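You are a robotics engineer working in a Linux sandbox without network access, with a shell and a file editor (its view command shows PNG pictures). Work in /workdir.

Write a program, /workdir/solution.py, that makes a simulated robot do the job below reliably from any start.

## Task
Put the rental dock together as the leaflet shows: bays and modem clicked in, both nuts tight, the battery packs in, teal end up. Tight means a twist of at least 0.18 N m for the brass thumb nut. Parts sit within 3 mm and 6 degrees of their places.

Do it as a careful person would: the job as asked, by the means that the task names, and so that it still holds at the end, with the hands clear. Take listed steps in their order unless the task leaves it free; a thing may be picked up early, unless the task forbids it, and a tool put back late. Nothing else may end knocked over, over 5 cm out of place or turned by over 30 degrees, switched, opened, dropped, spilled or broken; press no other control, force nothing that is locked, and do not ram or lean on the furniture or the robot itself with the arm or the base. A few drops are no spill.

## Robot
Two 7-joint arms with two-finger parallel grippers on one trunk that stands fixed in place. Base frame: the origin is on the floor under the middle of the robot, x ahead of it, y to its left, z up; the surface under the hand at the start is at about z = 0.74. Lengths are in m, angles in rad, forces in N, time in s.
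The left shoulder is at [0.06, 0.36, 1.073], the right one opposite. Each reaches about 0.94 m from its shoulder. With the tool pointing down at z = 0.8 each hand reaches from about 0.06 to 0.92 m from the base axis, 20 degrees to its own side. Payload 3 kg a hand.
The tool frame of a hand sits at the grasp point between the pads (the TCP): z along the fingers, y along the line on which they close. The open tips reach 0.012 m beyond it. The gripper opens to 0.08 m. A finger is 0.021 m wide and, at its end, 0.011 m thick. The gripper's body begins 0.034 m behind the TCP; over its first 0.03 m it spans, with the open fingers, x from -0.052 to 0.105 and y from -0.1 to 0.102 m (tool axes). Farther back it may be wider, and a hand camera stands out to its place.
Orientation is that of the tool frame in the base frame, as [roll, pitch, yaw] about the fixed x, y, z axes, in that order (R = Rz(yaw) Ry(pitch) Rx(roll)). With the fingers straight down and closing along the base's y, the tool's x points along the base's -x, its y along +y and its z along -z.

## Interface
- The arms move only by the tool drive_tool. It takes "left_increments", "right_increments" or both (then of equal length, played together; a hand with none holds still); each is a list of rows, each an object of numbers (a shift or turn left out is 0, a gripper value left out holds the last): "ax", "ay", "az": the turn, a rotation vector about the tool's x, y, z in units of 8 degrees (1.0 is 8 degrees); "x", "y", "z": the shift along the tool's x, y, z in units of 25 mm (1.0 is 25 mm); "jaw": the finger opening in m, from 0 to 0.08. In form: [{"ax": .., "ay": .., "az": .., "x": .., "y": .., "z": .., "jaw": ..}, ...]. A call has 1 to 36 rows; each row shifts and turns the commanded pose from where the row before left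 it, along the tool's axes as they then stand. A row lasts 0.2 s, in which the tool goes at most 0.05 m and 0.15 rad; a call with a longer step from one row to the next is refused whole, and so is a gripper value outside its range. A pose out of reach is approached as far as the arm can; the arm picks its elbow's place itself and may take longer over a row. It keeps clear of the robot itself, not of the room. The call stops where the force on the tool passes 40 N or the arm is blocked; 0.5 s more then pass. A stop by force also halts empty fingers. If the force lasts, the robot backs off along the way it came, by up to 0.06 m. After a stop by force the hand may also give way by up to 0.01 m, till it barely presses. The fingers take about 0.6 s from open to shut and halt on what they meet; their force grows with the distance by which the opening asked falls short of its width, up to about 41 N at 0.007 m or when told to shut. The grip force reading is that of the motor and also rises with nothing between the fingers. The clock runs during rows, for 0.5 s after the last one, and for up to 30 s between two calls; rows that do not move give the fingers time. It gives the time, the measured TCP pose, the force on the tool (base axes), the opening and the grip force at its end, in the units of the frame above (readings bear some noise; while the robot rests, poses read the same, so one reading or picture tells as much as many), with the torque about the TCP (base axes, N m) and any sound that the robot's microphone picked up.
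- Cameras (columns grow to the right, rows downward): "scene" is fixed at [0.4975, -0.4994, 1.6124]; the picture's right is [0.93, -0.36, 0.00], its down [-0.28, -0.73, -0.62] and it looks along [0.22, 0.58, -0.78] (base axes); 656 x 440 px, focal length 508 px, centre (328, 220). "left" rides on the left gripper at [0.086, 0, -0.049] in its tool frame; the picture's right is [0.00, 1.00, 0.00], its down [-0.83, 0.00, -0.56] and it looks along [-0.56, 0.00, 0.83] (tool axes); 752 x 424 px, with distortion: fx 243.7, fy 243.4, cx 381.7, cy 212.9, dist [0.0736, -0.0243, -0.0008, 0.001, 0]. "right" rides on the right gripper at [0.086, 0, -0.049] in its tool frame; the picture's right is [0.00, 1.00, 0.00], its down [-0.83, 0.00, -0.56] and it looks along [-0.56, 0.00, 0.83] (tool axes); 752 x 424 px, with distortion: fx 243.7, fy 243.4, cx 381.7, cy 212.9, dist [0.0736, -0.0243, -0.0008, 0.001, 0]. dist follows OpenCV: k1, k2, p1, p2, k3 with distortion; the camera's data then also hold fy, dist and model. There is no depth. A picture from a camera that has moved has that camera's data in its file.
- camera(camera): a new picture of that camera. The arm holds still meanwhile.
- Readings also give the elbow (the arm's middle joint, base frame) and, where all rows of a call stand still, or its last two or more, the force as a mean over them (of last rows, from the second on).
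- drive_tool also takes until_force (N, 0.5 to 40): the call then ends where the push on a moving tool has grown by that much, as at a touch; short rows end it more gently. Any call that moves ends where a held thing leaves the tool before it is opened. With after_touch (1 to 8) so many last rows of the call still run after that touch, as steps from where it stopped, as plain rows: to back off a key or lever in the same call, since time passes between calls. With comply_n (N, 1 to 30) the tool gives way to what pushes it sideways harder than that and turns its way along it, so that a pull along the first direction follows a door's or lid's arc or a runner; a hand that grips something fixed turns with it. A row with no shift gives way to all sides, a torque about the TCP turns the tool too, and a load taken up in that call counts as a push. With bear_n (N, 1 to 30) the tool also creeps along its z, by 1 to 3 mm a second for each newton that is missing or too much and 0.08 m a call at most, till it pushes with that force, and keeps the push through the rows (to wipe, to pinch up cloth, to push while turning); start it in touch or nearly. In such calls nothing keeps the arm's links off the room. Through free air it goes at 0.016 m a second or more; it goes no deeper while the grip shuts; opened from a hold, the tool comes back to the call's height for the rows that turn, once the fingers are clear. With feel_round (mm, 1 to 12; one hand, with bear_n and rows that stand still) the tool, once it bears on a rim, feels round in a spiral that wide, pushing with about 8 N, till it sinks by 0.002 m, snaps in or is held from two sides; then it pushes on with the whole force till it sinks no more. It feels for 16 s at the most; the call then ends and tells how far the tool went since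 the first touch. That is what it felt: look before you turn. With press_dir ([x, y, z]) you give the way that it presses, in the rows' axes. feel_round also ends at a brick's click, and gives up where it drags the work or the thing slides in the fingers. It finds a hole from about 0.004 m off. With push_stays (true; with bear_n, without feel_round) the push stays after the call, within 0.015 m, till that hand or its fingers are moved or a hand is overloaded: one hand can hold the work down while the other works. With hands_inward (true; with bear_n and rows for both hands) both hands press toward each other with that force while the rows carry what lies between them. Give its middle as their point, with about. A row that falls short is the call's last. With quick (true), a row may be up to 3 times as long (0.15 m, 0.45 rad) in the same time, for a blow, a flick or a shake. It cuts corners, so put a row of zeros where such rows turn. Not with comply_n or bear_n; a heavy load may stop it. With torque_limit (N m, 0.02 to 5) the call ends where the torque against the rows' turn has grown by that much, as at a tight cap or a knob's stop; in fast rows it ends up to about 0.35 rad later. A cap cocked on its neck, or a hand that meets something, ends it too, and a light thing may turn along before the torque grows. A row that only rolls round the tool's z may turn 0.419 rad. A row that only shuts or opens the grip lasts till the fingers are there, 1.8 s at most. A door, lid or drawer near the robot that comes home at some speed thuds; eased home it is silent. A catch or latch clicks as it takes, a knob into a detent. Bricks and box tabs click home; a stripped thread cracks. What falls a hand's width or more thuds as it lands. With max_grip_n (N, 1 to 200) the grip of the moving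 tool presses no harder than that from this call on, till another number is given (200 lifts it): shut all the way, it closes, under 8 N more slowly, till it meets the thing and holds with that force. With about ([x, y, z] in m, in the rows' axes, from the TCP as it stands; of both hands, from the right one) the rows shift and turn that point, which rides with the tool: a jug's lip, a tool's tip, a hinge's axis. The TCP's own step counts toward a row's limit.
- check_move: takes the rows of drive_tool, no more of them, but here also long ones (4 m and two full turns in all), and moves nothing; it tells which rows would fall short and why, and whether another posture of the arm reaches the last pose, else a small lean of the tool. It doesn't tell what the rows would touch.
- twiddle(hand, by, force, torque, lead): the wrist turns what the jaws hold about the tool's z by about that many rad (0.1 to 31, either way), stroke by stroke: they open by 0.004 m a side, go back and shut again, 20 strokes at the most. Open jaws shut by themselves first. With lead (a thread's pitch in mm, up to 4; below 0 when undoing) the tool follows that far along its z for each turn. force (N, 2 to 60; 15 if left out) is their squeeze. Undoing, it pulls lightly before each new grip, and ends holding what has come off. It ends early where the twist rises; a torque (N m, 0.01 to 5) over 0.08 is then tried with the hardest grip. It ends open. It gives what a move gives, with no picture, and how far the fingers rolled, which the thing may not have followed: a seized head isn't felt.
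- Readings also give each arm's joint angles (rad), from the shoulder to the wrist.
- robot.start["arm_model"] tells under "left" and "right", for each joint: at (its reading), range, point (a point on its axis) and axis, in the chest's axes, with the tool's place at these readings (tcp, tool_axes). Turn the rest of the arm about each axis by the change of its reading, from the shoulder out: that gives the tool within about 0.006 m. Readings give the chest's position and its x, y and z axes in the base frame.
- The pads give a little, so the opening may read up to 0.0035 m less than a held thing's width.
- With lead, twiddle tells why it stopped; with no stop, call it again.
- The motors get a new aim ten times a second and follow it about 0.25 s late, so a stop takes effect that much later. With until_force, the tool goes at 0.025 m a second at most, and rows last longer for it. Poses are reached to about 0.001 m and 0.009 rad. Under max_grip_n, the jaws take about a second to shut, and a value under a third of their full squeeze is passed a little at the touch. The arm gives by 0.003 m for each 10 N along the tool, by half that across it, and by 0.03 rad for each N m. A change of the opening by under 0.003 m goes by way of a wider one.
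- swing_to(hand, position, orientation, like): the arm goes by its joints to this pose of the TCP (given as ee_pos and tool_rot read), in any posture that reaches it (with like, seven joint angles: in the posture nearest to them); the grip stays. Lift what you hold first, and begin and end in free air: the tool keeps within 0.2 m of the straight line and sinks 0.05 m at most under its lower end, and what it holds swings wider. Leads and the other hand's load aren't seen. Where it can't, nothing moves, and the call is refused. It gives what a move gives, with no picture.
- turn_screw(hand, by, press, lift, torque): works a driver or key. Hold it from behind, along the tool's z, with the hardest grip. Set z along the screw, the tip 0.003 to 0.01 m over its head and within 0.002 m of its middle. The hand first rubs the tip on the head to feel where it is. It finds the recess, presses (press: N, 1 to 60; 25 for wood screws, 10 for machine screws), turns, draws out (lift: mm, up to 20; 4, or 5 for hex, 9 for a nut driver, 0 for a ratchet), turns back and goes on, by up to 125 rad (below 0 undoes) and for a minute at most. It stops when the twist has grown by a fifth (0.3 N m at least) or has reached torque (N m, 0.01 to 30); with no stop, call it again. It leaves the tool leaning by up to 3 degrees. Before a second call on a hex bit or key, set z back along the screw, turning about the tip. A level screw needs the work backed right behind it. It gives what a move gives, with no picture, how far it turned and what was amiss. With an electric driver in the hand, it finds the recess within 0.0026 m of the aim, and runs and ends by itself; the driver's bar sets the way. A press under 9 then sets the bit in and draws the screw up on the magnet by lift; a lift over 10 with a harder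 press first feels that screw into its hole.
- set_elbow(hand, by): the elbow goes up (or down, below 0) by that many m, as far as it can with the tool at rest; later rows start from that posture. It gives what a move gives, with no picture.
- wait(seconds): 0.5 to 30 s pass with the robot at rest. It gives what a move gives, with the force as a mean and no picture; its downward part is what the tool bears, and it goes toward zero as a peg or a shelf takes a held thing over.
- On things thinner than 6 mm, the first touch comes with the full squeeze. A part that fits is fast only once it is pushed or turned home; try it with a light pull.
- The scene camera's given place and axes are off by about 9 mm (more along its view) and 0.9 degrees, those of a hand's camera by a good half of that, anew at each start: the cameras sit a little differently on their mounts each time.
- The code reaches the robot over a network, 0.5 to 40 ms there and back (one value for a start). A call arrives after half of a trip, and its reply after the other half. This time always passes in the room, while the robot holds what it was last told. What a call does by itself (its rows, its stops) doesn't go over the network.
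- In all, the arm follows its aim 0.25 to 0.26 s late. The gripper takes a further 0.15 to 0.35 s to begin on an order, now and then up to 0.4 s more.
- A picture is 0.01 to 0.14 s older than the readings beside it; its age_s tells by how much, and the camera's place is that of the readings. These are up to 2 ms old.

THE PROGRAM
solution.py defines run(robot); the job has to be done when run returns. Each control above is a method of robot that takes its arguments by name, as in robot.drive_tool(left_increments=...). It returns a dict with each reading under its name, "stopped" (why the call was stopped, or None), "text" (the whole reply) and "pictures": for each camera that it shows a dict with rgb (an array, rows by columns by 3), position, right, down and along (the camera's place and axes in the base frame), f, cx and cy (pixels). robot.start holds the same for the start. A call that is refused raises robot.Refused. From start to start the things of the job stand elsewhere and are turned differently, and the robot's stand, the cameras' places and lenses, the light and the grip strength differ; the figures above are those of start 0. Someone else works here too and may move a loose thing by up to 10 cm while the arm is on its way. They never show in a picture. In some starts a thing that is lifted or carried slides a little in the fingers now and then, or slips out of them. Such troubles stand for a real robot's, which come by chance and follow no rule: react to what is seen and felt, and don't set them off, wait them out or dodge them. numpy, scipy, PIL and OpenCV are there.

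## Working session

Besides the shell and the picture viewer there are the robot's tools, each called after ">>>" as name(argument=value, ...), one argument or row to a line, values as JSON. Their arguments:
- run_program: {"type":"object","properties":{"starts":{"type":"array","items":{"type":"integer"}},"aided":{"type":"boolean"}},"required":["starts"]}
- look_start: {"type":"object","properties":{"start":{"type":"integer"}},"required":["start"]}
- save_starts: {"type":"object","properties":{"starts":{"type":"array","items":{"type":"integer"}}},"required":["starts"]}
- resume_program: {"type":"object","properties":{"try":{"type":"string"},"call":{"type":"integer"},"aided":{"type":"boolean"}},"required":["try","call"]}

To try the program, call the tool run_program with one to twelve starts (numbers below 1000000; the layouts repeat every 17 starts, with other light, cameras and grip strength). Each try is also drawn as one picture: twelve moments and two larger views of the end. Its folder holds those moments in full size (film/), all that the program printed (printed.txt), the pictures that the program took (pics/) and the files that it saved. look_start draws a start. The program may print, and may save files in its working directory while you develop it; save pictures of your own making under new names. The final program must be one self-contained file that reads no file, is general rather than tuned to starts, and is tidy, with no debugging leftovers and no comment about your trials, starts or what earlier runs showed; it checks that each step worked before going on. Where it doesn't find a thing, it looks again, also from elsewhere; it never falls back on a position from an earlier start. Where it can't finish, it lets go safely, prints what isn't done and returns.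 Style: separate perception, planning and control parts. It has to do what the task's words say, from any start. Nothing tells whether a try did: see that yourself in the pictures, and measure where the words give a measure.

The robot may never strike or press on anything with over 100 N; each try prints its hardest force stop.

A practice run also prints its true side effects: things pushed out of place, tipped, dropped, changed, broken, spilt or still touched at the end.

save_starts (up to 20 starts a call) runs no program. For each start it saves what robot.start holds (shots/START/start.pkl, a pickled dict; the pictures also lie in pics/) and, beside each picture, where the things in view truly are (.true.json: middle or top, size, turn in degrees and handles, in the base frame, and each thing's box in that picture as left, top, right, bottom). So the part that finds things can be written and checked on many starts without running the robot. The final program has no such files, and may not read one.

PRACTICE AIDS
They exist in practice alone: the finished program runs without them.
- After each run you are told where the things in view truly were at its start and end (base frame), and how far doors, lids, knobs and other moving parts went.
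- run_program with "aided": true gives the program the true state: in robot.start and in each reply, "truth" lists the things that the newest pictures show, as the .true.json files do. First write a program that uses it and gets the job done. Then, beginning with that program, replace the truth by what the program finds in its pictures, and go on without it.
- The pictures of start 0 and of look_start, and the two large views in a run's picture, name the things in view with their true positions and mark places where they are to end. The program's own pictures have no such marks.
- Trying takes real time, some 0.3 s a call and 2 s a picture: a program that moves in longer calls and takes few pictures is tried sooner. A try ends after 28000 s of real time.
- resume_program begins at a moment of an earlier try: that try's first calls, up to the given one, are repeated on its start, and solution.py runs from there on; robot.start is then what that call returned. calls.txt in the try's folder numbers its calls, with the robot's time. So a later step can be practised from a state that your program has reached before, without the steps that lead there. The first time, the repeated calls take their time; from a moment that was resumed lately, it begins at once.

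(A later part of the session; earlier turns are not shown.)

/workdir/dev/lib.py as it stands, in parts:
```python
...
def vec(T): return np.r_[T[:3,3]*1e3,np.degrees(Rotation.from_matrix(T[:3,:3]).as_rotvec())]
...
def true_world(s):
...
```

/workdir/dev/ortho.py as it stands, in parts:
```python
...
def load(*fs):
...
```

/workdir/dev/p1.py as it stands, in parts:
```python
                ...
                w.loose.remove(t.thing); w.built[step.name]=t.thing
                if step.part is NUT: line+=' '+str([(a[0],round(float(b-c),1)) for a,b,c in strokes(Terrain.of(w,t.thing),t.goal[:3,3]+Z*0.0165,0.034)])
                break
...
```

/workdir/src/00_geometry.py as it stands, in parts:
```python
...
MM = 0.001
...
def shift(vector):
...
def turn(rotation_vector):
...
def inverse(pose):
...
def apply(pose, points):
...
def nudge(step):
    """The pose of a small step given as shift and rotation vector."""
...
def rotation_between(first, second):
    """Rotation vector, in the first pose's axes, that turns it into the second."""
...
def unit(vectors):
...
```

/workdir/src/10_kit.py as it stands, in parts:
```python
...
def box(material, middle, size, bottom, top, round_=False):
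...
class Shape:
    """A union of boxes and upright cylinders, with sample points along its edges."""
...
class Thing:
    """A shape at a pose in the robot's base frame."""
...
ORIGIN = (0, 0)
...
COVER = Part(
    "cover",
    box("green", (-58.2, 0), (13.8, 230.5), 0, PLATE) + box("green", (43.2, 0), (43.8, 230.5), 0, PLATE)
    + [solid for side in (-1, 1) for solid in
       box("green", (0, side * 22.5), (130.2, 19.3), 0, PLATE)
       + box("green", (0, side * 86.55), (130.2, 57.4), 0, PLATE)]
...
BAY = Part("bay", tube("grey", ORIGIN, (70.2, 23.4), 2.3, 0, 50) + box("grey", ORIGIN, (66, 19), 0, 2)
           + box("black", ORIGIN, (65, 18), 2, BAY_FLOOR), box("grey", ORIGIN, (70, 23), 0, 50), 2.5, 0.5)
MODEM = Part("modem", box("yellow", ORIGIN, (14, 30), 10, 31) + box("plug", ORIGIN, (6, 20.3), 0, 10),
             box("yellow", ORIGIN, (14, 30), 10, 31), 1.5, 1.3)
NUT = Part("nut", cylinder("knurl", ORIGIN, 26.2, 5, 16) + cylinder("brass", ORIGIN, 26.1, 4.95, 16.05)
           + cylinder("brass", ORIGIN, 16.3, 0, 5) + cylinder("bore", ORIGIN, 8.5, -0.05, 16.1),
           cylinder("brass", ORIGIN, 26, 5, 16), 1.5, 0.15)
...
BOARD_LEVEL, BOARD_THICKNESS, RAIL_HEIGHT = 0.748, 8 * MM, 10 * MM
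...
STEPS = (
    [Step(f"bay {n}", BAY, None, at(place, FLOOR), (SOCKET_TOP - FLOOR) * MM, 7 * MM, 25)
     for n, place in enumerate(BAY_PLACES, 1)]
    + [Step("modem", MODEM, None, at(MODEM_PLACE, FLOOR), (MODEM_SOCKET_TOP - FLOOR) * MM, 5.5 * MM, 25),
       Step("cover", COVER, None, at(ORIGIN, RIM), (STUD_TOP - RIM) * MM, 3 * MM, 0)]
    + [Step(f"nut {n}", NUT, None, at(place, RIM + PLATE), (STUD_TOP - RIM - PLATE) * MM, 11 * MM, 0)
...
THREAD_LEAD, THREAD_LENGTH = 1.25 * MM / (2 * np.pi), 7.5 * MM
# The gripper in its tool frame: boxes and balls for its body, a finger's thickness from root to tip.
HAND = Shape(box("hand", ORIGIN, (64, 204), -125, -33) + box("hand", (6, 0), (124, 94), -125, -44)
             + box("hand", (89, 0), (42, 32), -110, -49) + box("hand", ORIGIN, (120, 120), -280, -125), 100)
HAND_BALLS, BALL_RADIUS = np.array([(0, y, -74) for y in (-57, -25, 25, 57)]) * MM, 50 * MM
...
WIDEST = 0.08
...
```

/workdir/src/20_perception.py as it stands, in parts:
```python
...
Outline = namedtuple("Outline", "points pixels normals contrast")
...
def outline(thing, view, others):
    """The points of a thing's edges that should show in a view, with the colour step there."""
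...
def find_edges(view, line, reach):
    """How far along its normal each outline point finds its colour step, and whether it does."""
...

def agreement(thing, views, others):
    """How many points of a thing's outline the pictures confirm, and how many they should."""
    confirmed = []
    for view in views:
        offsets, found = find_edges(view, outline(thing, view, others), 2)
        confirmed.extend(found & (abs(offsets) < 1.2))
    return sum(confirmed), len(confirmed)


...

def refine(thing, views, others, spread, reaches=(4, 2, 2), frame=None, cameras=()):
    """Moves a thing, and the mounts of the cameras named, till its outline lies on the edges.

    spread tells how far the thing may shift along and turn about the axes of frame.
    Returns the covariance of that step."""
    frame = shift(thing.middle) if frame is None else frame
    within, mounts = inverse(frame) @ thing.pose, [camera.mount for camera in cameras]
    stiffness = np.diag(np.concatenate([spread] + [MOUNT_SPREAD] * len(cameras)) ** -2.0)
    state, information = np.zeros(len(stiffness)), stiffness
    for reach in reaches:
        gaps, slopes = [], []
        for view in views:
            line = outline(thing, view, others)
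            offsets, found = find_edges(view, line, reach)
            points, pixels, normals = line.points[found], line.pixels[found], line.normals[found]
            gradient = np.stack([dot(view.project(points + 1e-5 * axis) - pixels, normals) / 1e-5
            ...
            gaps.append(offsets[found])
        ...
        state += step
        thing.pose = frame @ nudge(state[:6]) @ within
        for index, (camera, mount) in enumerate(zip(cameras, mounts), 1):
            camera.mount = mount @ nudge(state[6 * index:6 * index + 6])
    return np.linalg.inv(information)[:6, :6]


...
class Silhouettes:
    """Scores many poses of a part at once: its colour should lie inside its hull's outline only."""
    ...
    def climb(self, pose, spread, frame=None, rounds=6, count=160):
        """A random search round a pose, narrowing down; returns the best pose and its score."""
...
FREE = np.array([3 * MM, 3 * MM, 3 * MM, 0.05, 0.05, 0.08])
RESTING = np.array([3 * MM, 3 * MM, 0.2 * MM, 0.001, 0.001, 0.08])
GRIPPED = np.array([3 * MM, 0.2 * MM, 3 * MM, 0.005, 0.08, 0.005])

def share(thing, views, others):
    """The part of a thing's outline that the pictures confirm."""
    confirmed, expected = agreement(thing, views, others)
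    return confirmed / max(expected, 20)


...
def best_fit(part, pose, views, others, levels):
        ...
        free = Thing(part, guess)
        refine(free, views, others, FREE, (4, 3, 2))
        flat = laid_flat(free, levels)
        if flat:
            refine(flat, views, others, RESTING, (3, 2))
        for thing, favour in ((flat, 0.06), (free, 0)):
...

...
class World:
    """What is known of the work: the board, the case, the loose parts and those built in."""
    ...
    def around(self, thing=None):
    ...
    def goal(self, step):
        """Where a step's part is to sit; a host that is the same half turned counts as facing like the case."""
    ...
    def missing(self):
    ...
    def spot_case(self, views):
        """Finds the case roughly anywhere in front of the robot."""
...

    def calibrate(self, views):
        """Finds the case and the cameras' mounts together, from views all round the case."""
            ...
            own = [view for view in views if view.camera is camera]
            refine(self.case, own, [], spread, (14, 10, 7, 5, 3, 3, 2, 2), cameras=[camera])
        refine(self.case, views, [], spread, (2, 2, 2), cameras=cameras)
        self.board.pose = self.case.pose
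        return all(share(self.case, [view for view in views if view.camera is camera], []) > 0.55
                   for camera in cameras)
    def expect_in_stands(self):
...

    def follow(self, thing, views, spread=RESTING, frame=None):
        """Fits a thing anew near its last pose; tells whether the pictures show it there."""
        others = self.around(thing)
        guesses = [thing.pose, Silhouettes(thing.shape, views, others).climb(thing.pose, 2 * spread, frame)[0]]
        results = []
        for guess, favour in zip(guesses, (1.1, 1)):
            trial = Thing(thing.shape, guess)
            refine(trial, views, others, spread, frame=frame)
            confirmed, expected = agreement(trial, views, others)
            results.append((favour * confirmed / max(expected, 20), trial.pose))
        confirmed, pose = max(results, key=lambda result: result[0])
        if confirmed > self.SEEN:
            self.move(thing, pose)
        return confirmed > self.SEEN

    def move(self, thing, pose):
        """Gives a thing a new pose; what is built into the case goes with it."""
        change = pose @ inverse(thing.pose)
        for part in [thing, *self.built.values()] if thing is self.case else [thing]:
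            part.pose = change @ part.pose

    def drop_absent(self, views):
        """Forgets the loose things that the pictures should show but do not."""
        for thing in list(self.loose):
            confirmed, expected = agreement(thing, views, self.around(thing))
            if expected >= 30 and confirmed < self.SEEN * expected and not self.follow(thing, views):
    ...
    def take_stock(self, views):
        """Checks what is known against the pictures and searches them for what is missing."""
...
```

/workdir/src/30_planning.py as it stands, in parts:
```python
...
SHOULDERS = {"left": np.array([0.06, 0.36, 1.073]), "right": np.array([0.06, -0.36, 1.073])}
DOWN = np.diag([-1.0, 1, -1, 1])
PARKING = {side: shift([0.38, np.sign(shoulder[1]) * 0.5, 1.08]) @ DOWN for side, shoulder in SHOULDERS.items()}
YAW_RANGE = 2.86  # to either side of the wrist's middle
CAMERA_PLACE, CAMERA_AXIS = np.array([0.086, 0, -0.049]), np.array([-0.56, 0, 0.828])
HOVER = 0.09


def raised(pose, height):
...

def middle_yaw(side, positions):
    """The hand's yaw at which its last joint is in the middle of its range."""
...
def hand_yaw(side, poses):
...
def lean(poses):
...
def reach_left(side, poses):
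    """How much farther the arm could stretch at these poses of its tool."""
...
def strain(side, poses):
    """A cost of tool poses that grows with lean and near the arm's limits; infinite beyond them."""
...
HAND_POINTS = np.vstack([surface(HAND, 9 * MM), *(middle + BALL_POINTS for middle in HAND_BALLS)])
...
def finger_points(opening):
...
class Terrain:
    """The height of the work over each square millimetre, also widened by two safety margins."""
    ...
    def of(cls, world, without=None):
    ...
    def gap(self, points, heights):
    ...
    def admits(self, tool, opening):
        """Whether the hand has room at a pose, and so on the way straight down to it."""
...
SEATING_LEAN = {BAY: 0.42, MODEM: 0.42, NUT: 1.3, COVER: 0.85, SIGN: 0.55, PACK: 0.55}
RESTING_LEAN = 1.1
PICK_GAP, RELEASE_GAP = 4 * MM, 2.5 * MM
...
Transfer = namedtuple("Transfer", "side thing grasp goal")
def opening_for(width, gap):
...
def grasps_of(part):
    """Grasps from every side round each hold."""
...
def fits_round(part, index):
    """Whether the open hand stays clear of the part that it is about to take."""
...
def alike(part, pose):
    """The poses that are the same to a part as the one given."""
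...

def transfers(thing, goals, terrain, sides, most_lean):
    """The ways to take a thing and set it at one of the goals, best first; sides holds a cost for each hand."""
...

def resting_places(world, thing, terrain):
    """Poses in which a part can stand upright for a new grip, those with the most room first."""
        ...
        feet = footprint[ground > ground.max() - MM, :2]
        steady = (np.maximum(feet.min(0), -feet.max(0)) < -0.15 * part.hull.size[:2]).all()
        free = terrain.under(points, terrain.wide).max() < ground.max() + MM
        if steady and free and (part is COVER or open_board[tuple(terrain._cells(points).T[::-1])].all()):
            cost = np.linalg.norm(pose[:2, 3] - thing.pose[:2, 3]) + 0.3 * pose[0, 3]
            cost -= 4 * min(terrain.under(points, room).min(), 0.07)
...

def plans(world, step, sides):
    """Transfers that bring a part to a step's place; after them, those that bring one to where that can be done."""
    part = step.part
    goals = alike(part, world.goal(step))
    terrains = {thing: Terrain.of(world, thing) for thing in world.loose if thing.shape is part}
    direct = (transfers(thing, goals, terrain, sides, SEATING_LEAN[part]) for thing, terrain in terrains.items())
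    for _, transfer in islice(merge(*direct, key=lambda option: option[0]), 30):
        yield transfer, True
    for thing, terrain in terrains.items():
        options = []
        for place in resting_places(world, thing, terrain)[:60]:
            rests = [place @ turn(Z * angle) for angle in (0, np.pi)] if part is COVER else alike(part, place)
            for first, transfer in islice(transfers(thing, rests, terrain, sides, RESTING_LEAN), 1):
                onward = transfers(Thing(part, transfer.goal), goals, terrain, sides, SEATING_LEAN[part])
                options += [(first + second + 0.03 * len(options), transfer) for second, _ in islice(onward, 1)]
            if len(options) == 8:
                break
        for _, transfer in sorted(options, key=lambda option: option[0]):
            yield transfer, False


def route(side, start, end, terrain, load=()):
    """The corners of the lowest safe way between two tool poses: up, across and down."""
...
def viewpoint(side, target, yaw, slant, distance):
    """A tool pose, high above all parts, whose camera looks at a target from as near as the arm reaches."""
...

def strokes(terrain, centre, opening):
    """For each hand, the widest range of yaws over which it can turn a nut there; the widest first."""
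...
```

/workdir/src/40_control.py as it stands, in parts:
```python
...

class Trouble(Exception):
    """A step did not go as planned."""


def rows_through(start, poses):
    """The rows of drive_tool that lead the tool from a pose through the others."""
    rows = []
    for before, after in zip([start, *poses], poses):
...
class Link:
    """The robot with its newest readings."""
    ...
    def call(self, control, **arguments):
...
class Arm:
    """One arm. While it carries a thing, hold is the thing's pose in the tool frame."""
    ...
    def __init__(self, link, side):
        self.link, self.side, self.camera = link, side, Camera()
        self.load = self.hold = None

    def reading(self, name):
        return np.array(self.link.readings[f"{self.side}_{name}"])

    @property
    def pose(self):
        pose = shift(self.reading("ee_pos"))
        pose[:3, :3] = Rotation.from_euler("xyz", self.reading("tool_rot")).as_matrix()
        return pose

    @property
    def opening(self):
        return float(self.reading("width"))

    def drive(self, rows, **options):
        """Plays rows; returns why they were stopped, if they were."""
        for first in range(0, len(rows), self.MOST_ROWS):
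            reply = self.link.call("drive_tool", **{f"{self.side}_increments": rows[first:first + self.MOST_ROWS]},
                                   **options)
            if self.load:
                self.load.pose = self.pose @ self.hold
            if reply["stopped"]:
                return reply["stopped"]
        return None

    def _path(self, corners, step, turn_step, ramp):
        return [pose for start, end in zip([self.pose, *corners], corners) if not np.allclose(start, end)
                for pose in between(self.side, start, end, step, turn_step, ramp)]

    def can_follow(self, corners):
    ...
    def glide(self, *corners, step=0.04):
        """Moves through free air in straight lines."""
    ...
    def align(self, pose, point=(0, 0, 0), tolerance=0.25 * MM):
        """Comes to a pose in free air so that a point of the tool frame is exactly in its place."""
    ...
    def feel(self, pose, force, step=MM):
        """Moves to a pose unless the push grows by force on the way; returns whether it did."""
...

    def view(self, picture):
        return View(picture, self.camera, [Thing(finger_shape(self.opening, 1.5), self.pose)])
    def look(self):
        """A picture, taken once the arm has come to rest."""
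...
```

```bash
cd /workdir && python - <<'E'
s=open('src/30_planning.py').read()
i=s.index("def strokes(")
s=s[:i]+'''def strokes(terrain, seat, opening):
    """The ways to turn a nut on its seat, best first: each a hand and its poses through one clockwise stroke."""
    options, head = [], seat[:3, 3] + Z * 10.5 * MM
    for side, pitch in product(SHOULDERS, (0, -0.3, 0.3)):
        grip = turn(Y * pitch) @ DOWN @ shift(Z * -6 * MM)
        yaws = middle_yaw(side, head) + np.arange(YAW_RANGE - 0.3, 0.3 - YAW_RANGE, -STROKE_STEP)
        poses = np.array([shift(head) @ turn(Z * yaw) @ grip for yaw in yaws])
        free = (reach_left(side, poses) > 0.015) & [terrain.admits(pose, opening) for pose in poses]
        for ok, run in groupby(zip(poses, free), key=lambda pair: pair[1]):
            run = np.array([pose for pose, _ in run])
            spare = max(len(run) - 17, 0) // 2
            run = run[spare:len(run) - spare]
            if ok and len(run) > 3:
                merit = len(run) * STROKE_STEP - 1.5 * abs(pitch) + min(reach_left(side, run).min(), 0.1)
                options.append((merit, side, run))
    return [option[1:] for option in sorted(options, key=lambda option: -option[0])]
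'''
s=s.replace("HOVER = 0.09\n","HOVER = 0.09\nSTROKE_STEP = 0.14\n")
open('src/30_planning.py','w').write(s)
s=open('dev/p1.py').read()
s=s.replace("[(a[0],round(float(b-c),1)) for a,b,c in strokes(Terrain.of(w,t.thing),t.goal[:3,3]+Z*0.0165,0.034)]","[(a[0],len(b),round(float(lean(b[0])),1)) for a,b in strokes(Terrain.of(w,t.thing),t.goal,0.034)[:2]]")
open('dev/p1.py','w').write(s)
E
cat > dev/p2.py <<'E'
exec(open('dev/lib.py').read())
w=true_world(5); w.loose=[t for t in w.loose if t.shape not in (BAY,MODEM)]
c=[t for t in w.loose if t.shape is COVER][0]; T=Terrain.of(w,c); S={'left':0,'right':0}
R=resting_places(w,c,T); print([vec(r)[[0,1,2,5]].round().tolist() for r in R[:12]],len(R))
for i,g in enumerate(grasps_of(COVER)):
    p=c.pose@g.closing
    for h in S:
        if lean(p)<1.1 and np.isfinite(strain(h,p)) and i%3==0: print(h,vec(g.closing)[:3].round(),lean(p).round(1),hand_yaw(h,p).round(1),reach_left(h,p).round(3),fits_round(COVER,i),round(1e3*T.gap(apply(p,finger_points(g.opening)),T.narrow)),round(1e3*T.gap(apply(p,HAND_POINTS),T.wide)))
E
export OMP_NUM_THREADS=1; python dev/p2.py | awk 'NR==1||NR%3==0' | head -30; python dev/p1.py 2 8 0 | sed 's/.*|nut/nut/'
```

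```text
[[860.0, -40.0, 758.0, 0.0], [880.0, -40.0, 758.0, 0.0], [860.0, -60.0, 758.0, 0.0], [860.0, -20.0, 758.0, 0.0], [880.0, -60.0, 758.0, 0.0], [880.0, -20.0, 758.0, 0.0], [840.0, 160.0, 748.0, 0.0], [860.0, 160.0, 748.0, 0.0], [880.0, 160.0, 748.0, 0.0], [840.0, 180.0, 748.0, 0.0], [860.0, 180.0, 748.0, 0.0], [880.0, 180.0, 748.0, 0.0]] 36
right [  2. -22.   8.] 0.7 0.0 0.02 True 2 -61
right [  1. -22.   7.] 1.0 -0.0 0.027 False 1 -90
right [  3. -22.   8.] 0.6 3.1 0.014 True 3 18
right [ 2. 22.  8.] 0.8 0.0 0.008 False 2 -73
right [ 2. 22.  8.] 0.8 3.1 0.008 False 2 -4
right [-16. -22.   8.] 0.8 0.0 0.04 False 2 -55
right [-15. -22.   9.] 0.5 0.0 0.022 True 3 -25
right [-16. -22.   8.] 0.8 3.1 0.04 False 2 -27
right [-15. -22.   9.] 0.5 3.1 0.022 True 3 13
left [-16.  22.   8.] 0.8 0.0 0.009 False 2 -55
right [-16.  22.   8.] 0.7 0.0 0.019 True 2 -45
left [-17.  22.   7.] 1.0 -0.0 0.012 False 1 -76
right [-16.  22.   8.] 0.8 3.1 0.023 False 2 -27
right [-15.  22.   8.] 0.6 3.1 0.013 True 3 -3
right [-17.  22.   7.] 1.0 3.1 0.026 False 1 -35
nut l w26 l1.1/0.5 [('r', 13, 0.3), ('r', 5, 0.3)]
nut r w26 l0.0/0.0 [('r', 13, 0.3), ('r', 6, 0.3)]
nut l w26 l0.3/0.3 [('l', 13, 0.3), ('r', 13, 0.3)]
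```

```bash
cd /workdir && python - <<'E'
s=open('src/30_planning.py').read()
s=s.replace("< -0.15 * part.hull.size[:2]).all()","< -0.1 * part.hull.size[:2].min()).all()")
s=s.replace("+ 0.3 * pose[0, 3]","+ pose[0, 3]")
open('src/30_planning.py','w').write(s)
E
export OMP_NUM_THREADS=1; python dev/p1.py 5 4 14 12;  python -m cProfile -s cumtime dev/p1.py 0 | head -30 | cut -c1-150
```

```text
5 |bay l w23 l0.0/0.0|bay l w23 l0.0/0.0|bay l w23 l0.4/0.4|mod l w30 l0.0/0.0 | cover NONE|nut l w26 l0.0/0.0 [('l', 17, 0.0), ('r', 17, 0.0)]|nut l w26 l0.1/0.1 [('r', 13, 0.3), ('l', 9, 0.3)]
4 |bay l w23 l0.0/0.0|bay l w23 l0.0/0.0|bay l w23 l0.0/0.0|mod l w30 l0.0/0.0|RELAY(0.79 -0.09) l w19 l0.4/0.4|cov r w71 l0.2/0.2|nut r w26 l0.0/0.0 [('l', 17, 0.0), ('r', 17, 0.0)]|nut r w26 l0.0/0.0 [('r', 12, 0.3), ('l', 11, 0.3)]
14 |bay l w23 l0.0/0.0|bay l w23 l0.0/0.0|bay l w23 l0.0/0.0|mod l w30 l0.0/0.0|RELAY(0.81 -0.04) r w19 l0.5/0.5|cov r w71 l0.4/0.4|nut r w26 l0.0/0.0 [('l', 17, 0.0), ('r', 17, 0.0)]|nut l w26 l0.1/0.1 [('r', 13, 0.3), ('l', 12, 0.3)]
12 |bay l w23 l0.0/0.0|bay l w23 l0.0/0.0|bay l w23 l0.0/0.0|mod l w30 l0.1/0.1 SKEW|RELAY(0.86 -0.02) l w71 l0.4/0.4|cov r w71 l0.2/0.2|nut r w26 l0.0/0.0 [('l', 17, 0.0), ('r', 17, 0.0)]|nut l w26 l0.1/0.1 [('r', 13, 0.3), ('l', 9, 0.3)]
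0 |bay l w23 l0.0/0.0|bay l w23 l0.0/0.0|bay l w23 l0.0/0.0|RELAY(0.61 0.28) l w14 l0.3/0.3 SKEW 19s|mod l w30 l0.0/0.0|cov l w71 l0.4/0.4|nut l w26 l
         3695244 function calls (3680592 primitive calls) in 25.215 seconds

   Ordered by: cumulative time

   ncalls  tottime  percall  cumtime  percall filename:lineno(function)
    384/1    0.022    0.000   25.231   25.231 {built-in method builtins.exec}
        1    0.004    0.004   25.231   25.231 p1.py:1(<module>)
    88/87    0.000    0.000   23.443    0.269 {built-in method builtins.next}
       16    0.006    0.000   23.441    1.465 30_planning.py:227(plans)
       76    1.069    0.014   22.119    0.291 30_planning.py:181(transfers)
    49030    0.159    0.000   16.183    0.000 30_planning.py:191(can_pick)
    53015    0.198    0.000   15.994    0.000 30_planning.py:111(admits)
    64113    0.608    0.000   10.412    0.000 30_planning.py:108(gap)
    66571    2.510    0.000    9.440    0.000 30_planning.py:104(under)
       15    0.000    0.000    4.787    0.319 heapq.py:316(merge)
    68434    3.088    0.000    4.026    0.000 30_planning.py:101(_cells)
    70644    3.805    0.000    3.827    0.000 00_geometry.py:42(apply)
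   135361    0.175    0.000    3.265    0.000 fromnumeric.py:51(_wrapfunc)
        4    0.677    0.169    3.230    0.808 30_planning.py:145(grasps_of)
       56    0.008    0.000    3.152    0.056 __init__.py:1(<module>)
    66879    0.166    0.000    2.931    0.000 fromnumeric.py:2241(clip)
    66859    0.064    0.000    2.682    0.000 {method 'clip' of 'numpy.ndarray' objects}
    66879    2.332    0.000    2.618    0.000 _methods.py:98(_clip)
    55108    1.982    0.000    1.982    0.000 30_planning.py:79(finger_points)
    23937    0.150    0.000    1.344    0.000 00_geometry.py:29(turn)
     2093    0.404    0.000    1.153    0.001 30_planning.py:161(fits_round)
    471/6    0.007    0.000    1.085    0.181 <frozen importlib._bootstrap>:1349(_find_and_load)
    470/6    0.005    0.000    1.084    0.181 <frozen importlib._bootstrap>:1304(_find_and_load_unlocked)
    449/7    0.004    0.000    1.081    0.154 <frozen importlib._bootstrap>:911(_load_unlocked)
```

```bash
cd /workdir && python - <<'E'
s=open('src/10_kit.py').read()
s=s.replace('''HAND = Shape(box("hand", ORIGIN, (64, 204), -125, -33) + box("hand", (6, 0), (124, 94), -125, -44)
''','''HAND = Shape(box("hand", ORIGIN, (64, 204), -125, -33) + box("hand", ORIGIN, (92, 50), -125, -44)
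             + box("hand", (7, 0), (122, 94), -125, -48)
''')
open('src/10_kit.py','w').write(s)
s=open('src/30_planning.py').read()
i=s.index("def transfers("); j=s.index("def resting_places")
s=s[:i]+'''class Picks:
    """The grasps with which a thing can be taken where it is; sides holds a cost for each hand."""

    def __init__(self, thing, terrain, sides):
        self.thing, self.terrain, self.sides = thing, terrain, list(sides)
        self.grasps = grasps_of(thing.shape)
        closing, self.holding, _, _, costs = map(np.array, zip(*self.grasps))
        self.poses = thing.pose @ closing
        slope = self.poses[:, 2, 1]
        costs = np.where((lean(self.poses) < RESTING_LEAN) & (abs(slope) < 0.5), costs + slope ** 2, np.inf)
        self.costs = np.array([costs + extra + 0.5 * strain(side, self.poses) for side, extra in sides.items()])
        self.checked = set()

    def _has_room(self, index):
        if index not in self.checked:
            self.checked.add(index)
            if not (self.terrain.admits(self.poses[index], self.grasps[index].opening)
                    and fits_round(self.thing.shape, index)):
                self.costs[:, index] = np.inf
        return np.isfinite(self.costs[:, index]).any()

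    def transfers(self, goals, most_lean):
        """The ways to set the thing at one of the goals, each with its cost, best first."""
        usable = np.flatnonzero(np.isfinite(self.costs).any(0))
        places = np.array(goals)[:, None] @ self.holding[usable]
        totals = np.array([np.where(lean(places) < most_lean, costs[usable] + strain(side, places), np.inf)
                           for side, costs in zip(self.sides, self.costs)])
        for flat in np.argsort(totals, axis=None)[:np.isfinite(totals).sum()]:
            side, goal, rank = np.unravel_index(flat, totals.shape)
            grasp = self.grasps[usable[rank]]
            if self._has_room(usable[rank]) and self.terrain.admits(places[goal, rank],
                                                                    opening_for(grasp.width, RELEASE_GAP)):
                yield totals[side, goal, rank], Transfer(self.sides[side], self.thing, grasp, goals[goal])


'''+s[j:]
i=s.index("def plans("); j=s.index("def route")
s=s[:i]+'''def plans(world, step, sides):
    """Transfers that bring a part to a step's place; after them, those that bring one to where that can be done."""
    part = step.part
    goals = alike(part, world.goal(step))
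    choices = [Picks(thing, Terrain.of(world, thing), sides) for thing in world.loose if thing.shape is part]
    direct = merge(*(picks.transfers(goals, SEATING_LEAN[part]) for picks in choices), key=lambda option: option[0])
    for _, transfer in islice(direct, 30):
        yield transfer, True
    for picks in choices:
        options = []
        for place in resting_places(world, picks.thing, picks.terrain)[:60]:
            rests = [place, place @ turn(Z * np.pi)] if part is COVER else alike(part, place)
            for first, transfer in islice(picks.transfers(rests, RESTING_LEAN), 1):
                onward = Picks(Thing(part, transfer.goal), picks.terrain, sides).transfers(goals, SEATING_LEAN[part])
                options += [(first + second + 0.03 * len(options), transfer) for second, _ in islice(onward, 1)]
            if len(options) == 8:
                break
        for _, transfer in sorted(options, key=lambda option: option[0]):
            yield transfer, False


'''+s[j:]
open('src/30_planning.py','w').write(s)
E
cat > dev/p2.py <<'E'
exec(open('dev/lib.py').read())
w=true_world(5)
bays=[t for t in w.loose if t.shape is BAY]
for b,st in zip(bays,STEPS): b.pose=w.goal(st)
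w.loose=[t for t in w.loose if t.shape not in (MODEM,)]
c=[t for t in w.loose if t.shape is COVER][0]; T=Terrain.of(w,c); S={'left':0,'right':0}
R=resting_places(w,c,T); print([vec(r)[[0,1,2,5]].round().tolist() for r in R[:8]],len(R))
P=Picks(c,T,S)
print([(round(r[0,3],2),round(r[1,3],2)) for r in R if next(P.transfers([r,r@turn(Z*np.pi)],1.1),None)])
goal=w.goal(STEPS[4])
for y in (-0.04,-0.06,-0.08):
  for i,g in enumerate(grasps_of(COVER)):
    p=shift([0.84,y,0.758])@g.closing; q=goal@g.holding; h='right'
    if g.width>0.05 and lean(p)<0.9 and reach_left(h,p)>-0.003 and i%3==0 and abs(hand_yaw(h,p))>1: print(y,vec(g.closing)[:3].round(),lean(p).round(1),hand_yaw(h,p).round(1),reach_left(h,p).round(3),fits_round(COVER,i),[(round(1e3*T.gap(apply(p,finger_points(g.opening)),T.narrow)),round(1e3*T.gap(apply(p,HAND_POINTS),T.wide))) for p in (p,q)])
E
export OMP_NUM_THREADS=1; python dev/p2.py | sed 's/np.float64//g';  python dev/p1.py 0 5
```

```text
[[840.0, -40.0, 758.0, 0.0], [860.0, -40.0, 758.0, 0.0], [840.0, -60.0, 758.0, 0.0], [840.0, -20.0, 758.0, 0.0], [860.0, -60.0, 758.0, 0.0], [860.0, -20.0, 758.0, 0.0], [880.0, -40.0, 758.0, 0.0], [840.0, -80.0, 758.0, 0.0]] 45
[((0.86), (-0.04)), ((0.86), (-0.02)), ((0.88), (-0.04)), ((0.86), (0.0)), ((0.88), (-0.06)), ((0.88), (-0.02)), ((0.88), (-0.08))]
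-0.04 [44.  0. 22.] 0.8 3.1 0.01 False [(16, 22), (13, 1)]
-0.04 [44.  0. 23.] 0.7 3.1 0.005 False [(17, 27), (19, 9)]
-0.04 [45.  0. 23.] 0.6 3.1 -0.001 False [(17, 32), (19, 15)]
-0.06 [44.  0. 22.] 0.8 3.1 0.017 False [(6, 22), (13, 1)]
-0.06 [44.  0. 23.] 0.7 3.1 0.013 False [(7, 27), (19, 9)]
-0.06 [45.  0. 23.] 0.6 3.1 0.006 False [(7, 32), (19, 15)]
-0.08 [44.  0. 22.] 0.8 3.1 0.024 False [(16, 20), (13, 1)]
-0.08 [44.  0. 23.] 0.7 3.1 0.019 False [(17, 27), (19, 9)]
-0.08 [45.  0. 23.] 0.6 3.1 0.013 False [(17, 32), (19, 15)]
-0.08 [45.  0. 23.] 0.5 3.1 0.004 True [(18, 37), (18, 21)]
0 |bay l w23 l0.0/0.0|bay l w23 l0.0/0.0|bay l w23 l0.0/0.0|RELAY(0.61 0.28) l w14 l0.3/0.3 SKEW|mod l w30 l0.0/0.0|cov l w71 l0.4/0.4|nut l w26 l0.0/0.0 [('l', 17, 0.0), ('r', 17, 0.0)]|nut l w26 l0.3/0.3 [('l', 13, 0.3), ('r', 13, 0.3)]
5 |bay l w23 l0.0/0.0|bay l w23 l0.0/0.0|bay l w23 l0.4/0.4|mod l w30 l0.0/0.0 | cover NONE|nut l w26 l0.0/0.0 [('l', 17, 0.0), ('r', 17, 0.0)]|nut l w26 l0.1/0.1 [('r', 13, 0.3), ('l', 9, 0.3)]
```

```bash
cd /workdir && python - <<'E'
s=open('src/30_planning.py').read()
s=s.replace('''    for picks in choices:
        options = []
''','''    for picks in choices:
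        options = []
''')
s=s.replace('''                options += [(first + second + 0.03 * len(options), transfer) for second, _ in islice(onward, 1)]
            if len(options) == 8:
                break
''','''                second, _ = next(onward, (100 + len(options), None))
                if abs(transfer.goal - picks.thing.pose).max() > 5 * MM:
                    options.append((first + second + 0.03 * len(options), transfer))
            if len(options) == 12:
                break
''').replace('''those that bring one to where that can be done."""''','''those that bring one to a better start."""''')
s=s.replace('''def middle_yaw(''','''def backed_off(tool, distance):
    """A tool pose moved upward without moving along the line on which the fingers close."""
    return shift(unit(Z - tool[2, 1] * tool[:3, 1]) * distance) @ tool


def middle_yaw(''')
open('src/30_planning.py','w').write(s)

s=open('src/20_perception.py').read()
s=s.replace('''def agreement(thing, views, others):
    """How many points of a thing's outline the pictures confirm, and how many they should."""
    confirmed = []
    for view in views:
        offsets, found = find_edges(view, outline(thing, view, others), 2)
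''','''def outlines(things, view, others):
    """The joint outline of things that may hide each other."""
    lines = [outline(thing, view, [other for other in (*things, *others) if other is not thing]) for thing in things]
    return Outline(*map(np.concatenate, zip(*lines)))


def agreement(things, views, others):
    """How many points of the things' outline the pictures confirm, and how many they should."""
    confirmed = []
    for view in views:
        offsets, found = find_edges(view, outlines(things, view, others), 2)
''')
s=s.replace('''def refine(thing, views, others, spread, reaches=(4, 2, 2), frame=None, cameras=()):
    """Moves a thing, and the mounts of the cameras named, till its outline lies on the edges.

    spread tells how far the thing may shift along and turn about the axes of frame.
    Returns the covariance of that step."""
    frame = shift(thing.middle) if frame is None else frame
    within, mounts = inverse(frame) @ thing.pose, [camera.mount for camera in cameras]
''','''def refine(things, views, others, spread, reaches=(4, 2, 2), frame=None, cameras=()):
    """Moves things as one, and the mounts of the cameras named, till their outline lies on the edges.

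    spread tells how far they may shift along and turn about the axes of frame."""
    frame = shift(things[0].middle) if frame is None else frame
    within, mounts = [inverse(frame) @ thing.pose for thing in things], [camera.mount for camera in cameras]
''')
s=s.replace("state, information = np.zeros(len(stiffness)), stiffness","state = np.zeros(len(stiffness))")
s=s.replace("            line = outline(thing, view, others)\n","            line = outlines(things, view, others)\n")
s=s.replace("        thing.pose = frame @ nudge(state[:6]) @ within\n","        for thing, pose in zip(things, within):\n            thing.pose = frame @ nudge(state[:6]) @ pose\n")
s=s.replace("    return np.linalg.inv(information)[:6, :6]\n","")
s=s.replace('''def share(thing, views, others):
    """The part of a thing's outline that the pictures confirm."""
    confirmed, expected = agreement(thing, views, others)''','''def share(things, views, others):
    """The part of the things' outline that the pictures confirm."""
    confirmed, expected = agreement(things, views, others)''')
s=s.replace("refine(free, ","refine([free], ").replace("refine(flat, ","refine([flat], ").replace("                confirmed, expected = agreement(thing, views, others)","                confirmed, expected = agreement([thing], views, others)")
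s=s.replace("refine(self.case, ","refine([self.case], ").replace("share(self.case, ","share([self.case], ").replace("agreement(thing, views, self.around(thing))","agreement([thing], views, self.around(thing))")
i=s.index("    def follow("); j=s.index("    def drop_absent")
s=s[:i]+'''    def follow(self, thing, views, spread=RESTING, frame=None):
        """Fits a thing anew near its last pose, the case with all that is built into it.

        Tells whether the pictures show it there."""
        group = [thing, *self.built.values()] if thing is self.case else [thing]
        others = [other for other in self.around() if other not in group]
        results = []
        for favour in (1.1, 1):
            trial = [Thing(member.shape, member.pose) for member in group]
            if favour == 1 and thing is not self.case:
                trial[0].pose = Silhouettes(thing.shape, views, others).climb(thing.pose, 2 * spread, frame)[0]
            refine(trial, views, others, spread, (4, 2, 2) if favour > 1 else (9, 5, 3, 2), frame)
            results.append((favour * share(trial, views, others), trial))
            if results[0][0] > 0.9:
                break
        confirmed, trial = max(results, key=lambda result: result[0])
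        if confirmed > self.SEEN:
            for member, fitted in zip(group, trial):
                spin = rotation_between(member.pose, fitted.pose)[2] * member.shape.round
                member.pose = fitted.pose @ turn(Z * -spin)
        return confirmed > self.SEEN

'''+s[j:]
open('src/20_perception.py','w').write(s)

s=open('src/40_control.py').read()
s=s.replace('''class Trouble(Exception):
    """A step did not go as planned."""
''','''class Trouble(Exception):
    """Something did not go as planned; place, if known, is where to look for what has changed."""

    def __init__(self, message, place=None):
        super().__init__(message)
        self.place = place
''')
s=s.replace('''        self.load = self.hold = None

''','''        self.load = self.hold = self.held_width = None

''',1)
s=s.replace('''            if self.load:
                self.load.pose = self.pose @ self.hold
            if reply["stopped"]:
''','''            self._mind_load()
            if reply["stopped"]:
''')
s=s.replace('''        if self.load:
            self.load.pose = self.pose @ self.hold
        return self.view''','''        self._mind_load()
        return self.view''')
s=s.replace('''    def _path(self''','''    def _mind_load(self):
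        if self.load:
            self.load.pose = self.pose @ self.hold
            if self.opening < self.held_width / 2:
                raise Trouble(f"the {self.load.shape.name} slipped out of the fingers", self.load.middle)

    def _path(self''')
s=s.replace('''    def view(self, picture):''','''    def take(self, thing, grasp):
        """Shuts the fingers on a thing that lies between them."""
        self.grip(0)
        self.link.call("wait", seconds=0.5)
        if not max(grasp.width - 4.5 * MM, 0.3 * MM) < self.opening < grasp.width + 1.5 * MM:
            raise Trouble(f"the fingers did not close well on the {thing.shape.name}", thing.middle)
        self.load, self.hold, self.held_width = thing, inverse(grasp.holding), self.opening

    def release(self, width):
        """Lets go of a thing of that width in two stages, so as not to jolt it."""
        self.load = None
        for gap in (0.4 * MM, RELEASE_GAP):
            self.grip(opening_for(width, gap))

    def view(self, picture):''')
open('src/40_control.py','w').write(s)
E
cat > src/50_job.py <<'E'

# ======================================================================================
# The job.
# ======================================================================================

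# Views as (target's place and height in millimetres from the case, the hand's yaw, the camera's slant).
# Yaws are those of the left hand; the right hand mirrors them.
RING = [((23, 19, 30), 0.7, 0.3), ((30, 0, 30), 0, 0.75), ((19, -23, 30), -0.9, 0.2),
        ((0, -30, 30), -1.6, 0.65), ((-26, -15, 30), -2.6, 0.45)]
ZONES = {
    "left": [((80, 300, 10), -1.3, 0.5), ((-60, 120, 10), -0.5, 0.15), ((190, 220, 10), 0, 0.6),
             ((30, 280, 10), 0.6, 0.45)],
    "right": [((200, 0, 10), -1.3, 0.5), ((-70, -60, 10), -0.3, 0.15), ((70, -250, 50), 0.5, 0.5)],
}
CLOSE_UPS = [(0.5, 0.25), (-0.7, 0.5), (-2.0, 0.35)]
WIGGLES = [np.zeros(3)] * 2 + [radius * np.array([np.cos(angle), np.sin(angle), 0])
                               for radius in (0.9 * MM, 1.8 * MM) for angle in np.array([0, 2, 1, 3]) * np.pi / 2]
NUT_OPENING, NUT_TWIST = 0.034, 0.35
ATTEMPTS = 8


class Job:
    def __init__(self, robot):
        self.link, self.world = Link(robot), World()
        self.arms = {side: Arm(self.link, side) for side in SHOULDERS}
        self.done = []

    # ---- Getting about -----------------------------------------------------------------

    def is_parked(self, side):
        return abs(self.arms[side].pose - PARKING[side]).max() < 0.03

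    def park(self, side):
        if not self.is_parked(side):
            self.travel(self.arms[side], PARKING[side])

    def use(self, side):
        """That arm, with the other one out of its way."""
        self.park("left" if side == "right" else "right")
        return self.arms[side]

    def way(self, arm, start, end, load=None, hold=None):
        if not self.world.board:
            return [end]
        points = [apply(hold, load.shape.corners)] if load else []
        corners = route(arm.side, start, end, Terrain.of(self.world, load), points)
        if corners is None:
            raise Trouble(f"there is no free way for the {arm.side} arm")
        return corners

    def travel(self, arm, pose):
        arm.glide(*self.way(arm, arm.pose, pose, arm.load, arm.hold))

    # ---- Looking -----------------------------------------------------------------------

    def look_from(self, side, sights):
        """Pictures of (target, yaw, slant) sights by one hand, leaving out those that it cannot reach."""
        arm, views = self.use(side), []
        arm.grip(WIDEST)
        for target, yaw, slant in sights:
            yaw *= np.sign(SHOULDERS[side][1])
            corners = self.way(arm, arm.pose, viewpoint(side, np.array(target), yaw, slant, 0.23))
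            if arm.can_follow(corners):
                arm.glide(*corners)
                views.append(arm.look())
        return views

    def on_board(self, sights):
        return [(apply(self.world.board.pose, np.array(place) * MM), yaw, slant) for place, yaw, slant in sights]

    def find_case(self, attempt):
        world = self.world
        views = [] if attempt else [arm.view(self.link.robot.start["pictures"][side])
                                    for side, arm in self.arms.items()]
        for side, y in (("left", 0.12 - 0.06 * attempt), ("right", -0.12)):
            views += self.look_from(side, [((0.68, y, 0.86), -0.5 * attempt, 0.35)])
            if world.spot_case(views):
                return views
        raise Trouble("the case is nowhere to be seen")

    def survey(self):
        """Finds the case, calibrates the hand cameras on it and finds all parts."""
        for attempt in range(3):
            wide, ring = self.find_case(attempt), []
            for side in SHOULDERS:
                ring += self.look_from(side, self.on_board(RING))
                wide += self.look_from(side, self.on_board(ZONES[side]))
            if self.world.calibrate(ring, wide):
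                self.world.expect_in_stands()
                self.world.take_stock(wide + ring[1::2])
                return
        raise Trouble("the pictures of the case do not fit together")

    def hunt(self, place=None):
        """Looks closely at a place, and then all over the board, until nothing is missing."""
        world, views = self.world, []
        rounds = [(side, self.on_board(ZONES[side] + RING[::2])) for side in SHOULDERS]
        if place is not None:
            side = min(SHOULDERS, key=lambda side: np.linalg.norm(place - SHOULDERS[side]))
            rounds.insert(0, (side, [(np.r_[place[:2], BOARD_LEVEL], *angles) for angles in CLOSE_UPS]))
        for side, sights in rounds:
            views += self.look_from(side, sights)
            world.follow(world.case, views)
            world.take_stock(views)
            if not world.missing():
                return

    def check_load(self, arm):
        """Sees how the part sits in the fingers; returns the picture."""
        views = [arm.look()]
        if not self.world.follow(arm.load, views, GRIPPED, arm.pose):
            raise Trouble(f"the {arm.load.shape.name} is not seen where it should be in the hand", arm.load.middle)
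        arm.hold = inverse(arm.pose) @ arm.load.pose
        return views

    def check_dock(self, views):
        if not self.world.follow(self.world.case, views):
            raise Trouble("the dock is not where it was", self.world.case.middle)

    # ---- Handling ----------------------------------------------------------------------

    def choose(self, step):
        """The best transfer toward a step that the arm can carry out, and whether it ends in the dock."""
        sides = {side: 0.1 * self.is_parked(side) for side in SHOULDERS}
        for transfer, direct in plans(self.world, step, sides):
            side, thing, grasp, goal = transfer
            arm, pick, place = self.use(side), thing.pose @ grasp.closing, goal @ grasp.holding
            if arm.can_follow([*self.way(arm, arm.pose, raised(pick, HOVER)), pick,
                               *self.way(arm, pick, place, thing, inverse(grasp.holding))]):
                return transfer, direct
        raise Trouble(f"no hand can get at a {step.part.name}")

    def pick(self, arm, thing, grasp):
        world, planned, views = self.world, thing.pose, []
        arm.grip(grasp.opening)
        self.travel(arm, raised(thing.pose @ grasp.closing, HOVER))
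        for height in (0.025, 0.022):
            views.append(arm.look())
            if not world.follow(thing, views):
                world.loose.remove(thing)
            world.drop_absent(views[:1])
            pose = thing.pose @ grasp.closing
            if world.missing() or abs(thing.pose - planned)[:3, 3].max() > 6 * MM:
                raise Trouble(f"something has changed round the {thing.shape.name}", planned[:3, 3])
            arm.align(backed_off(pose, height), tolerance=0.8 * MM)
        if arm.feel(pose, 4, 2.5 * MM):
            if np.linalg.norm((arm.pose - pose)[:3, 3]) > 2.5 * MM:
                raise Trouble(f"the hand touched something on its way to the {thing.shape.name}", thing.middle)
            arm.glide(backed_off(arm.pose, 0.7 * MM))
        arm.take(thing, grasp)
        arm.glide(raised(arm.pose, 0.04), step=0.015)
        self.check_load(arm)

    def let_go(self, arm, width):
        arm.release(width)
        arm.glide(backed_off(arm.pose, 0.04), step=0.015)

    def set_down(self, arm, goal, width):
        """Stands the held part on the board or in its stand."""
        self.travel(arm, raised(goal, 0.04) @ inverse(arm.hold))
        self.check_load(arm)
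        arm.align(raised(goal, 0.035) @ inverse(arm.hold), arm.hold[:3, 3], 0.6 * MM)
        if not arm.feel(raised(goal, 5 * MM) @ inverse(arm.hold), 3, 3 * MM):
            arm.feel(raised(goal, -3 * MM) @ inverse(arm.hold), 2, 0.6 * MM)
        self.let_go(arm, width)

    def insert(self, arm, step, transfer):
        """Brings the held part to its place in the dock, presses it home if it is to click, and lets go."""
        world, thing, width = self.world, arm.load, transfer.grasp.width
        spin = inverse(world.goal(step)) @ transfer.goal

        def above(height, offset=0 * Z):
            return shift(offset + Z * height) @ world.goal(step) @ spin @ inverse(arm.hold)

        self.travel(arm, above(step.entry + 0.025))
        self.check_dock(self.check_load(arm))
        for offset in WIGGLES:
            arm.align(above(step.entry + 4 * MM, offset), arm.hold[:3, 3], 0.6 * MM)
            self.check_dock(self.check_load(arm))
            arm.align(above(step.entry + 3 * MM, offset), arm.hold[:3, 3])
            arm.feel(above(-3 * MM, offset), 4)
            if thing.pose[2, 3] - world.goal(step)[2, 3] < step.inside:
                break
            arm.glide(raised(arm.pose, step.entry + 4 * MM - (arm.pose - above(0))[2, 3]), step=0.01)
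        else:
            raise Trouble(f"the {step.name} does not go in")
        if step.push:
            arm.feel(raised(arm.pose, -0.015), step.push)
        self.let_go(arm, width)
        world.loose.remove(thing)
        world.built[step.name] = thing

    def inspect(self, arm, step):
        """Fits a part just built in to a new picture; returns how far its top is aside and above its place."""
        world, thing = self.world, self.world.built[step.name]
        views = [arm.look()]
        self.check_dock(views)
        if not world.follow(thing, views, FREE):
            del world.built[step.name]
            raise Trouble(f"the {step.name} is not seen in its place", thing.middle)
        top = thing.shape.high * Z
        miss = apply(thing.pose, top) - apply(world.goal(step), top)
        return np.linalg.norm(miss[:2]), miss[2]

    def tighten(self, step):
        """Runs a nut that sits on its stud down and twists it tight."""
        world, nut = self.world, self.world.built[step.name]
        height = np.clip(nut.pose[2, 3] - world.goal(step)[2, 3], 0, THREAD_LENGTH)
        for side, stroke in strokes(Terrain.of(world, nut), world.goal(step), NUT_OPENING):
            arm = self.use(side)
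            corners = self.way(arm, arm.pose, raised(stroke[0], height + 0.025))
            if arm.can_follow([*corners, *stroke[::4], stroke[-1]]):
                break
        else:
            raise Trouble(f"no hand can turn {step.name}")
        arm.grip(NUT_OPENING)
        arm.glide(*corners)
        seat = world.goal(step)
        self.check_dock([arm.look()])
        stroke = shift((world.goal(step) - seat)[:3, 3]) @ stroke
        arm.align(raised(stroke[0], height + 0.022))
        if arm.feel(raised(stroke[0], height), 5, 2.5 * MM):
            raise Trouble(f"the hand touched something on its way to {step.name}", nut.middle)
        twist = arm.screw(stroke, height)
        arm.grip(NUT_OPENING)
        arm.glide(raised(arm.pose, 0.04), step=0.015)
        nut.pose = world.goal(step)
        if twist < NUT_TWIST or self.inspect(arm, step)[1] > 2 * MM:
            raise Trouble(f"{step.name} is not tight")

    # ---- The steps ---------------------------------------------------------------------

    def advance(self, step):
        """Works toward a step by one transfer; tells whether the step is done."""
        world = self.world
        if step.name not in world.built:
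            if world.missing():
                self.hunt()
            transfer, direct = self.choose(step)
            arm = self.arms[transfer.side]
            self.pick(arm, transfer.thing, transfer.grasp)
            if not direct:
                self.set_down(arm, transfer.goal, transfer.grasp.width)
                return False
            self.insert(arm, step, transfer)
            self.inspect(arm, step)
        if step.part is NUT:
            self.tighten(step)
        return True

    def free_hands(self):
        """Puts down what a hand still holds and takes both hands up."""
        for arm in self.arms.values():
            if arm.load and arm.opening > arm.held_width / 2:
                terrain = Terrain.of(self.world, arm.load)
                for place in resting_places(self.world, arm.load, terrain):
                    goal = min(alike(arm.load.shape, place), key=lambda goal: abs(goal - arm.load.pose).sum())
                    tool = goal @ inverse(arm.hold)
                    if np.isfinite(strain(arm.side, tool)) and terrain.admits(tool, opening_for(arm.opening, PICK_GAP)):
                        self.set_down(arm, goal, arm.held_width + 2 * MM)
                        break
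            if arm.load:
                self.world.loose.remove(arm.load)
                arm.load = None
            if arm.pose[2, 3] < 0.92:
                arm.grip(opening_for(arm.opening, PICK_GAP))
                arm.glide(raised(arm.pose, 0.92 - arm.pose[2, 3]), step=0.015)

    def work(self):
        self.survey()
        for step in STEPS:
            for _ in range(ATTEMPTS):
                try:
                    if self.advance(step):
                        self.done.append(step)
                        break
                except Trouble as trouble:
                    print(f"{step.name}: {trouble}")
                    self.free_hands()
                    self.hunt(trouble.place)
            else:
                return

    def leave(self):
        self.free_hands()
        for side in SHOULDERS:
            self.park(side)


def run(robot):
    job = Job(robot)
    for stage in (job.work, job.leave):
        try:
            stage()
        except Trouble as trouble:
            print(f"Stopped: {trouble}")
    undone = [step.name for step in STEPS if not any(step is done for done in job.done)]
    print("Not done: " + ", ".join(undone) if undone else "The dock is put together.")
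E
python - <<'E'
s=open('/workdir/src/40_control.py').read()
s=s.replace('''    def view(self, picture):''','''    @property
    def twist(self):
        """The torque with which something resists a clockwise turn about the vertical."""
        return self.reading("ft_torque")[2]

    def screw(self, stroke, height):
        """Turns the nut between the open fingers down its thread, stroke by stroke; returns the twist reached."""
        back, seated = [], False
        for _ in range(int(1.6 * THREAD_LENGTH / THREAD_LEAD / STROKE_STEP / (len(stroke) - 1)) + 2):
            self.drive(back + [{"jaw": 0.0}])
            poses = [raised(pose, max(height - THREAD_LEAD * STROKE_STEP * k, 0)) for k, pose in enumerate(stroke)]
            if not seated:
                seated = bool(self.drive(rows_through(self.pose, poses[1:]), torque_limit=0.1))
            while seated and self.twist < NUT_TWIST and hand_yaw(self.side, self.pose) > hand_yaw(self.side, poses[-1]):
                axis = shift(apply(poses[0], Z * 6 * MM))
                self.drive(rows_through(self.pose, [axis @ turn(Z * -0.05) @ inverse(axis) @ self.pose]))
            if self.twist >= NUT_TWIST:
                break
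            turned = hand_yaw(self.side, poses[0]) - hand_yaw(self.side, self.pose)
            height, seated = max(height - THREAD_LEAD * turned, 0), False
            passed = [raised(pose, height) for pose in stroke[:max(int(turned / STROKE_STEP + 0.7), 1)]]
            back = [{"jaw": NUT_OPENING}] + rows_through(self.pose, passed[::-1])
        return self.twist

    def view(self, picture):''')
s=s.replace('''class Trouble(''','''NUT_OPENING, NUT_TWIST = 0.034, 0.35


class Trouble(''')
open('/workdir/src/40_control.py','w').write(s)
s=open('/workdir/src/50_job.py').read()
s=s.replace("NUT_OPENING, NUT_TWIST = 0.034, 0.35\n","")
open('/workdir/src/50_job.py','w').write(s)
s=open('/workdir/src/20_perception.py').read()
s=s.replace("def calibrate(self, views):","def calibrate(self, views, wider_views):").replace("refine([self.case], views, [], spread, (2, 2, 2), cameras=cameras)","refine([self.case], views + wider_views, [], spread, (3, 2, 2), cameras=cameras)")
open('/workdir/src/20_perception.py','w').write(s)
E
python - <<'E'
import pickle,glob
L=pickle.load(open('/workdir/runs/020_start0/log.pkl','rb'))
print(L[3][2]['truth'][:3]); print(L[0][2]['text'][:300])
import json
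print(open('/workdir/runs/020_start0/pics/003_left.json').read()[:700])
E
```

```text
[{'name': 'dock cover', 'centre': [0.82, 0.06, 0.771], 'size': [0.23, 0.13, 0.026], 'yaw': -90.0, 'tilt': 0, 'foot_top_z': [0.758, 0.784]}, {'name': 'rent sign', 'centre': [0.815, -0.2, 0.803], 'size': [0.056, 0.003, 0.11], 'yaw': -90.0, 'tilt': 0, 'foot_top_z': [0.748, 0.858]}, {'name': 'slim battery pack', 'centre': [0.625, -0.12, 0.808], 'size': [0.015, 0.062, 0.12], 'yaw': -90.0, 'tilt': 0, 'foot_top_z': [0.748, 0.868]}]
clock: 0.0
left_ee_pos: [0.55, 0.3074, 1.0268]
left_tool_rot: [-3.141, 0.0, -3.142]
left_wrist_force: [0.0, 0.3, 0.0]
left_ft_torque: [0.01, -0.01, 0.01]
left_width: 0.0799
left_grasp_force: 0.1
left_joint angles: [0.049, -0.11, 0.058, 2.32, 0.009, 0.934, 0.101]
left_elbow: [0.1071, 0.3521, 1.3983]

{"position": [0.591, 0.1976, 1.1195], "right": [-0.0019, 1.0, 0.0026], "down": [0.9398, 0.0009, 0.3418], "along": [0.3418, 0.0031, -0.9398], "f": 243.7, "cx": 381.7, "cy": 212.9, "fy": 243.4, "dist": [0.0736, -0.0243, -0.0008, 0.001, 0], "model": "radial", "age_s": 0.035}
```

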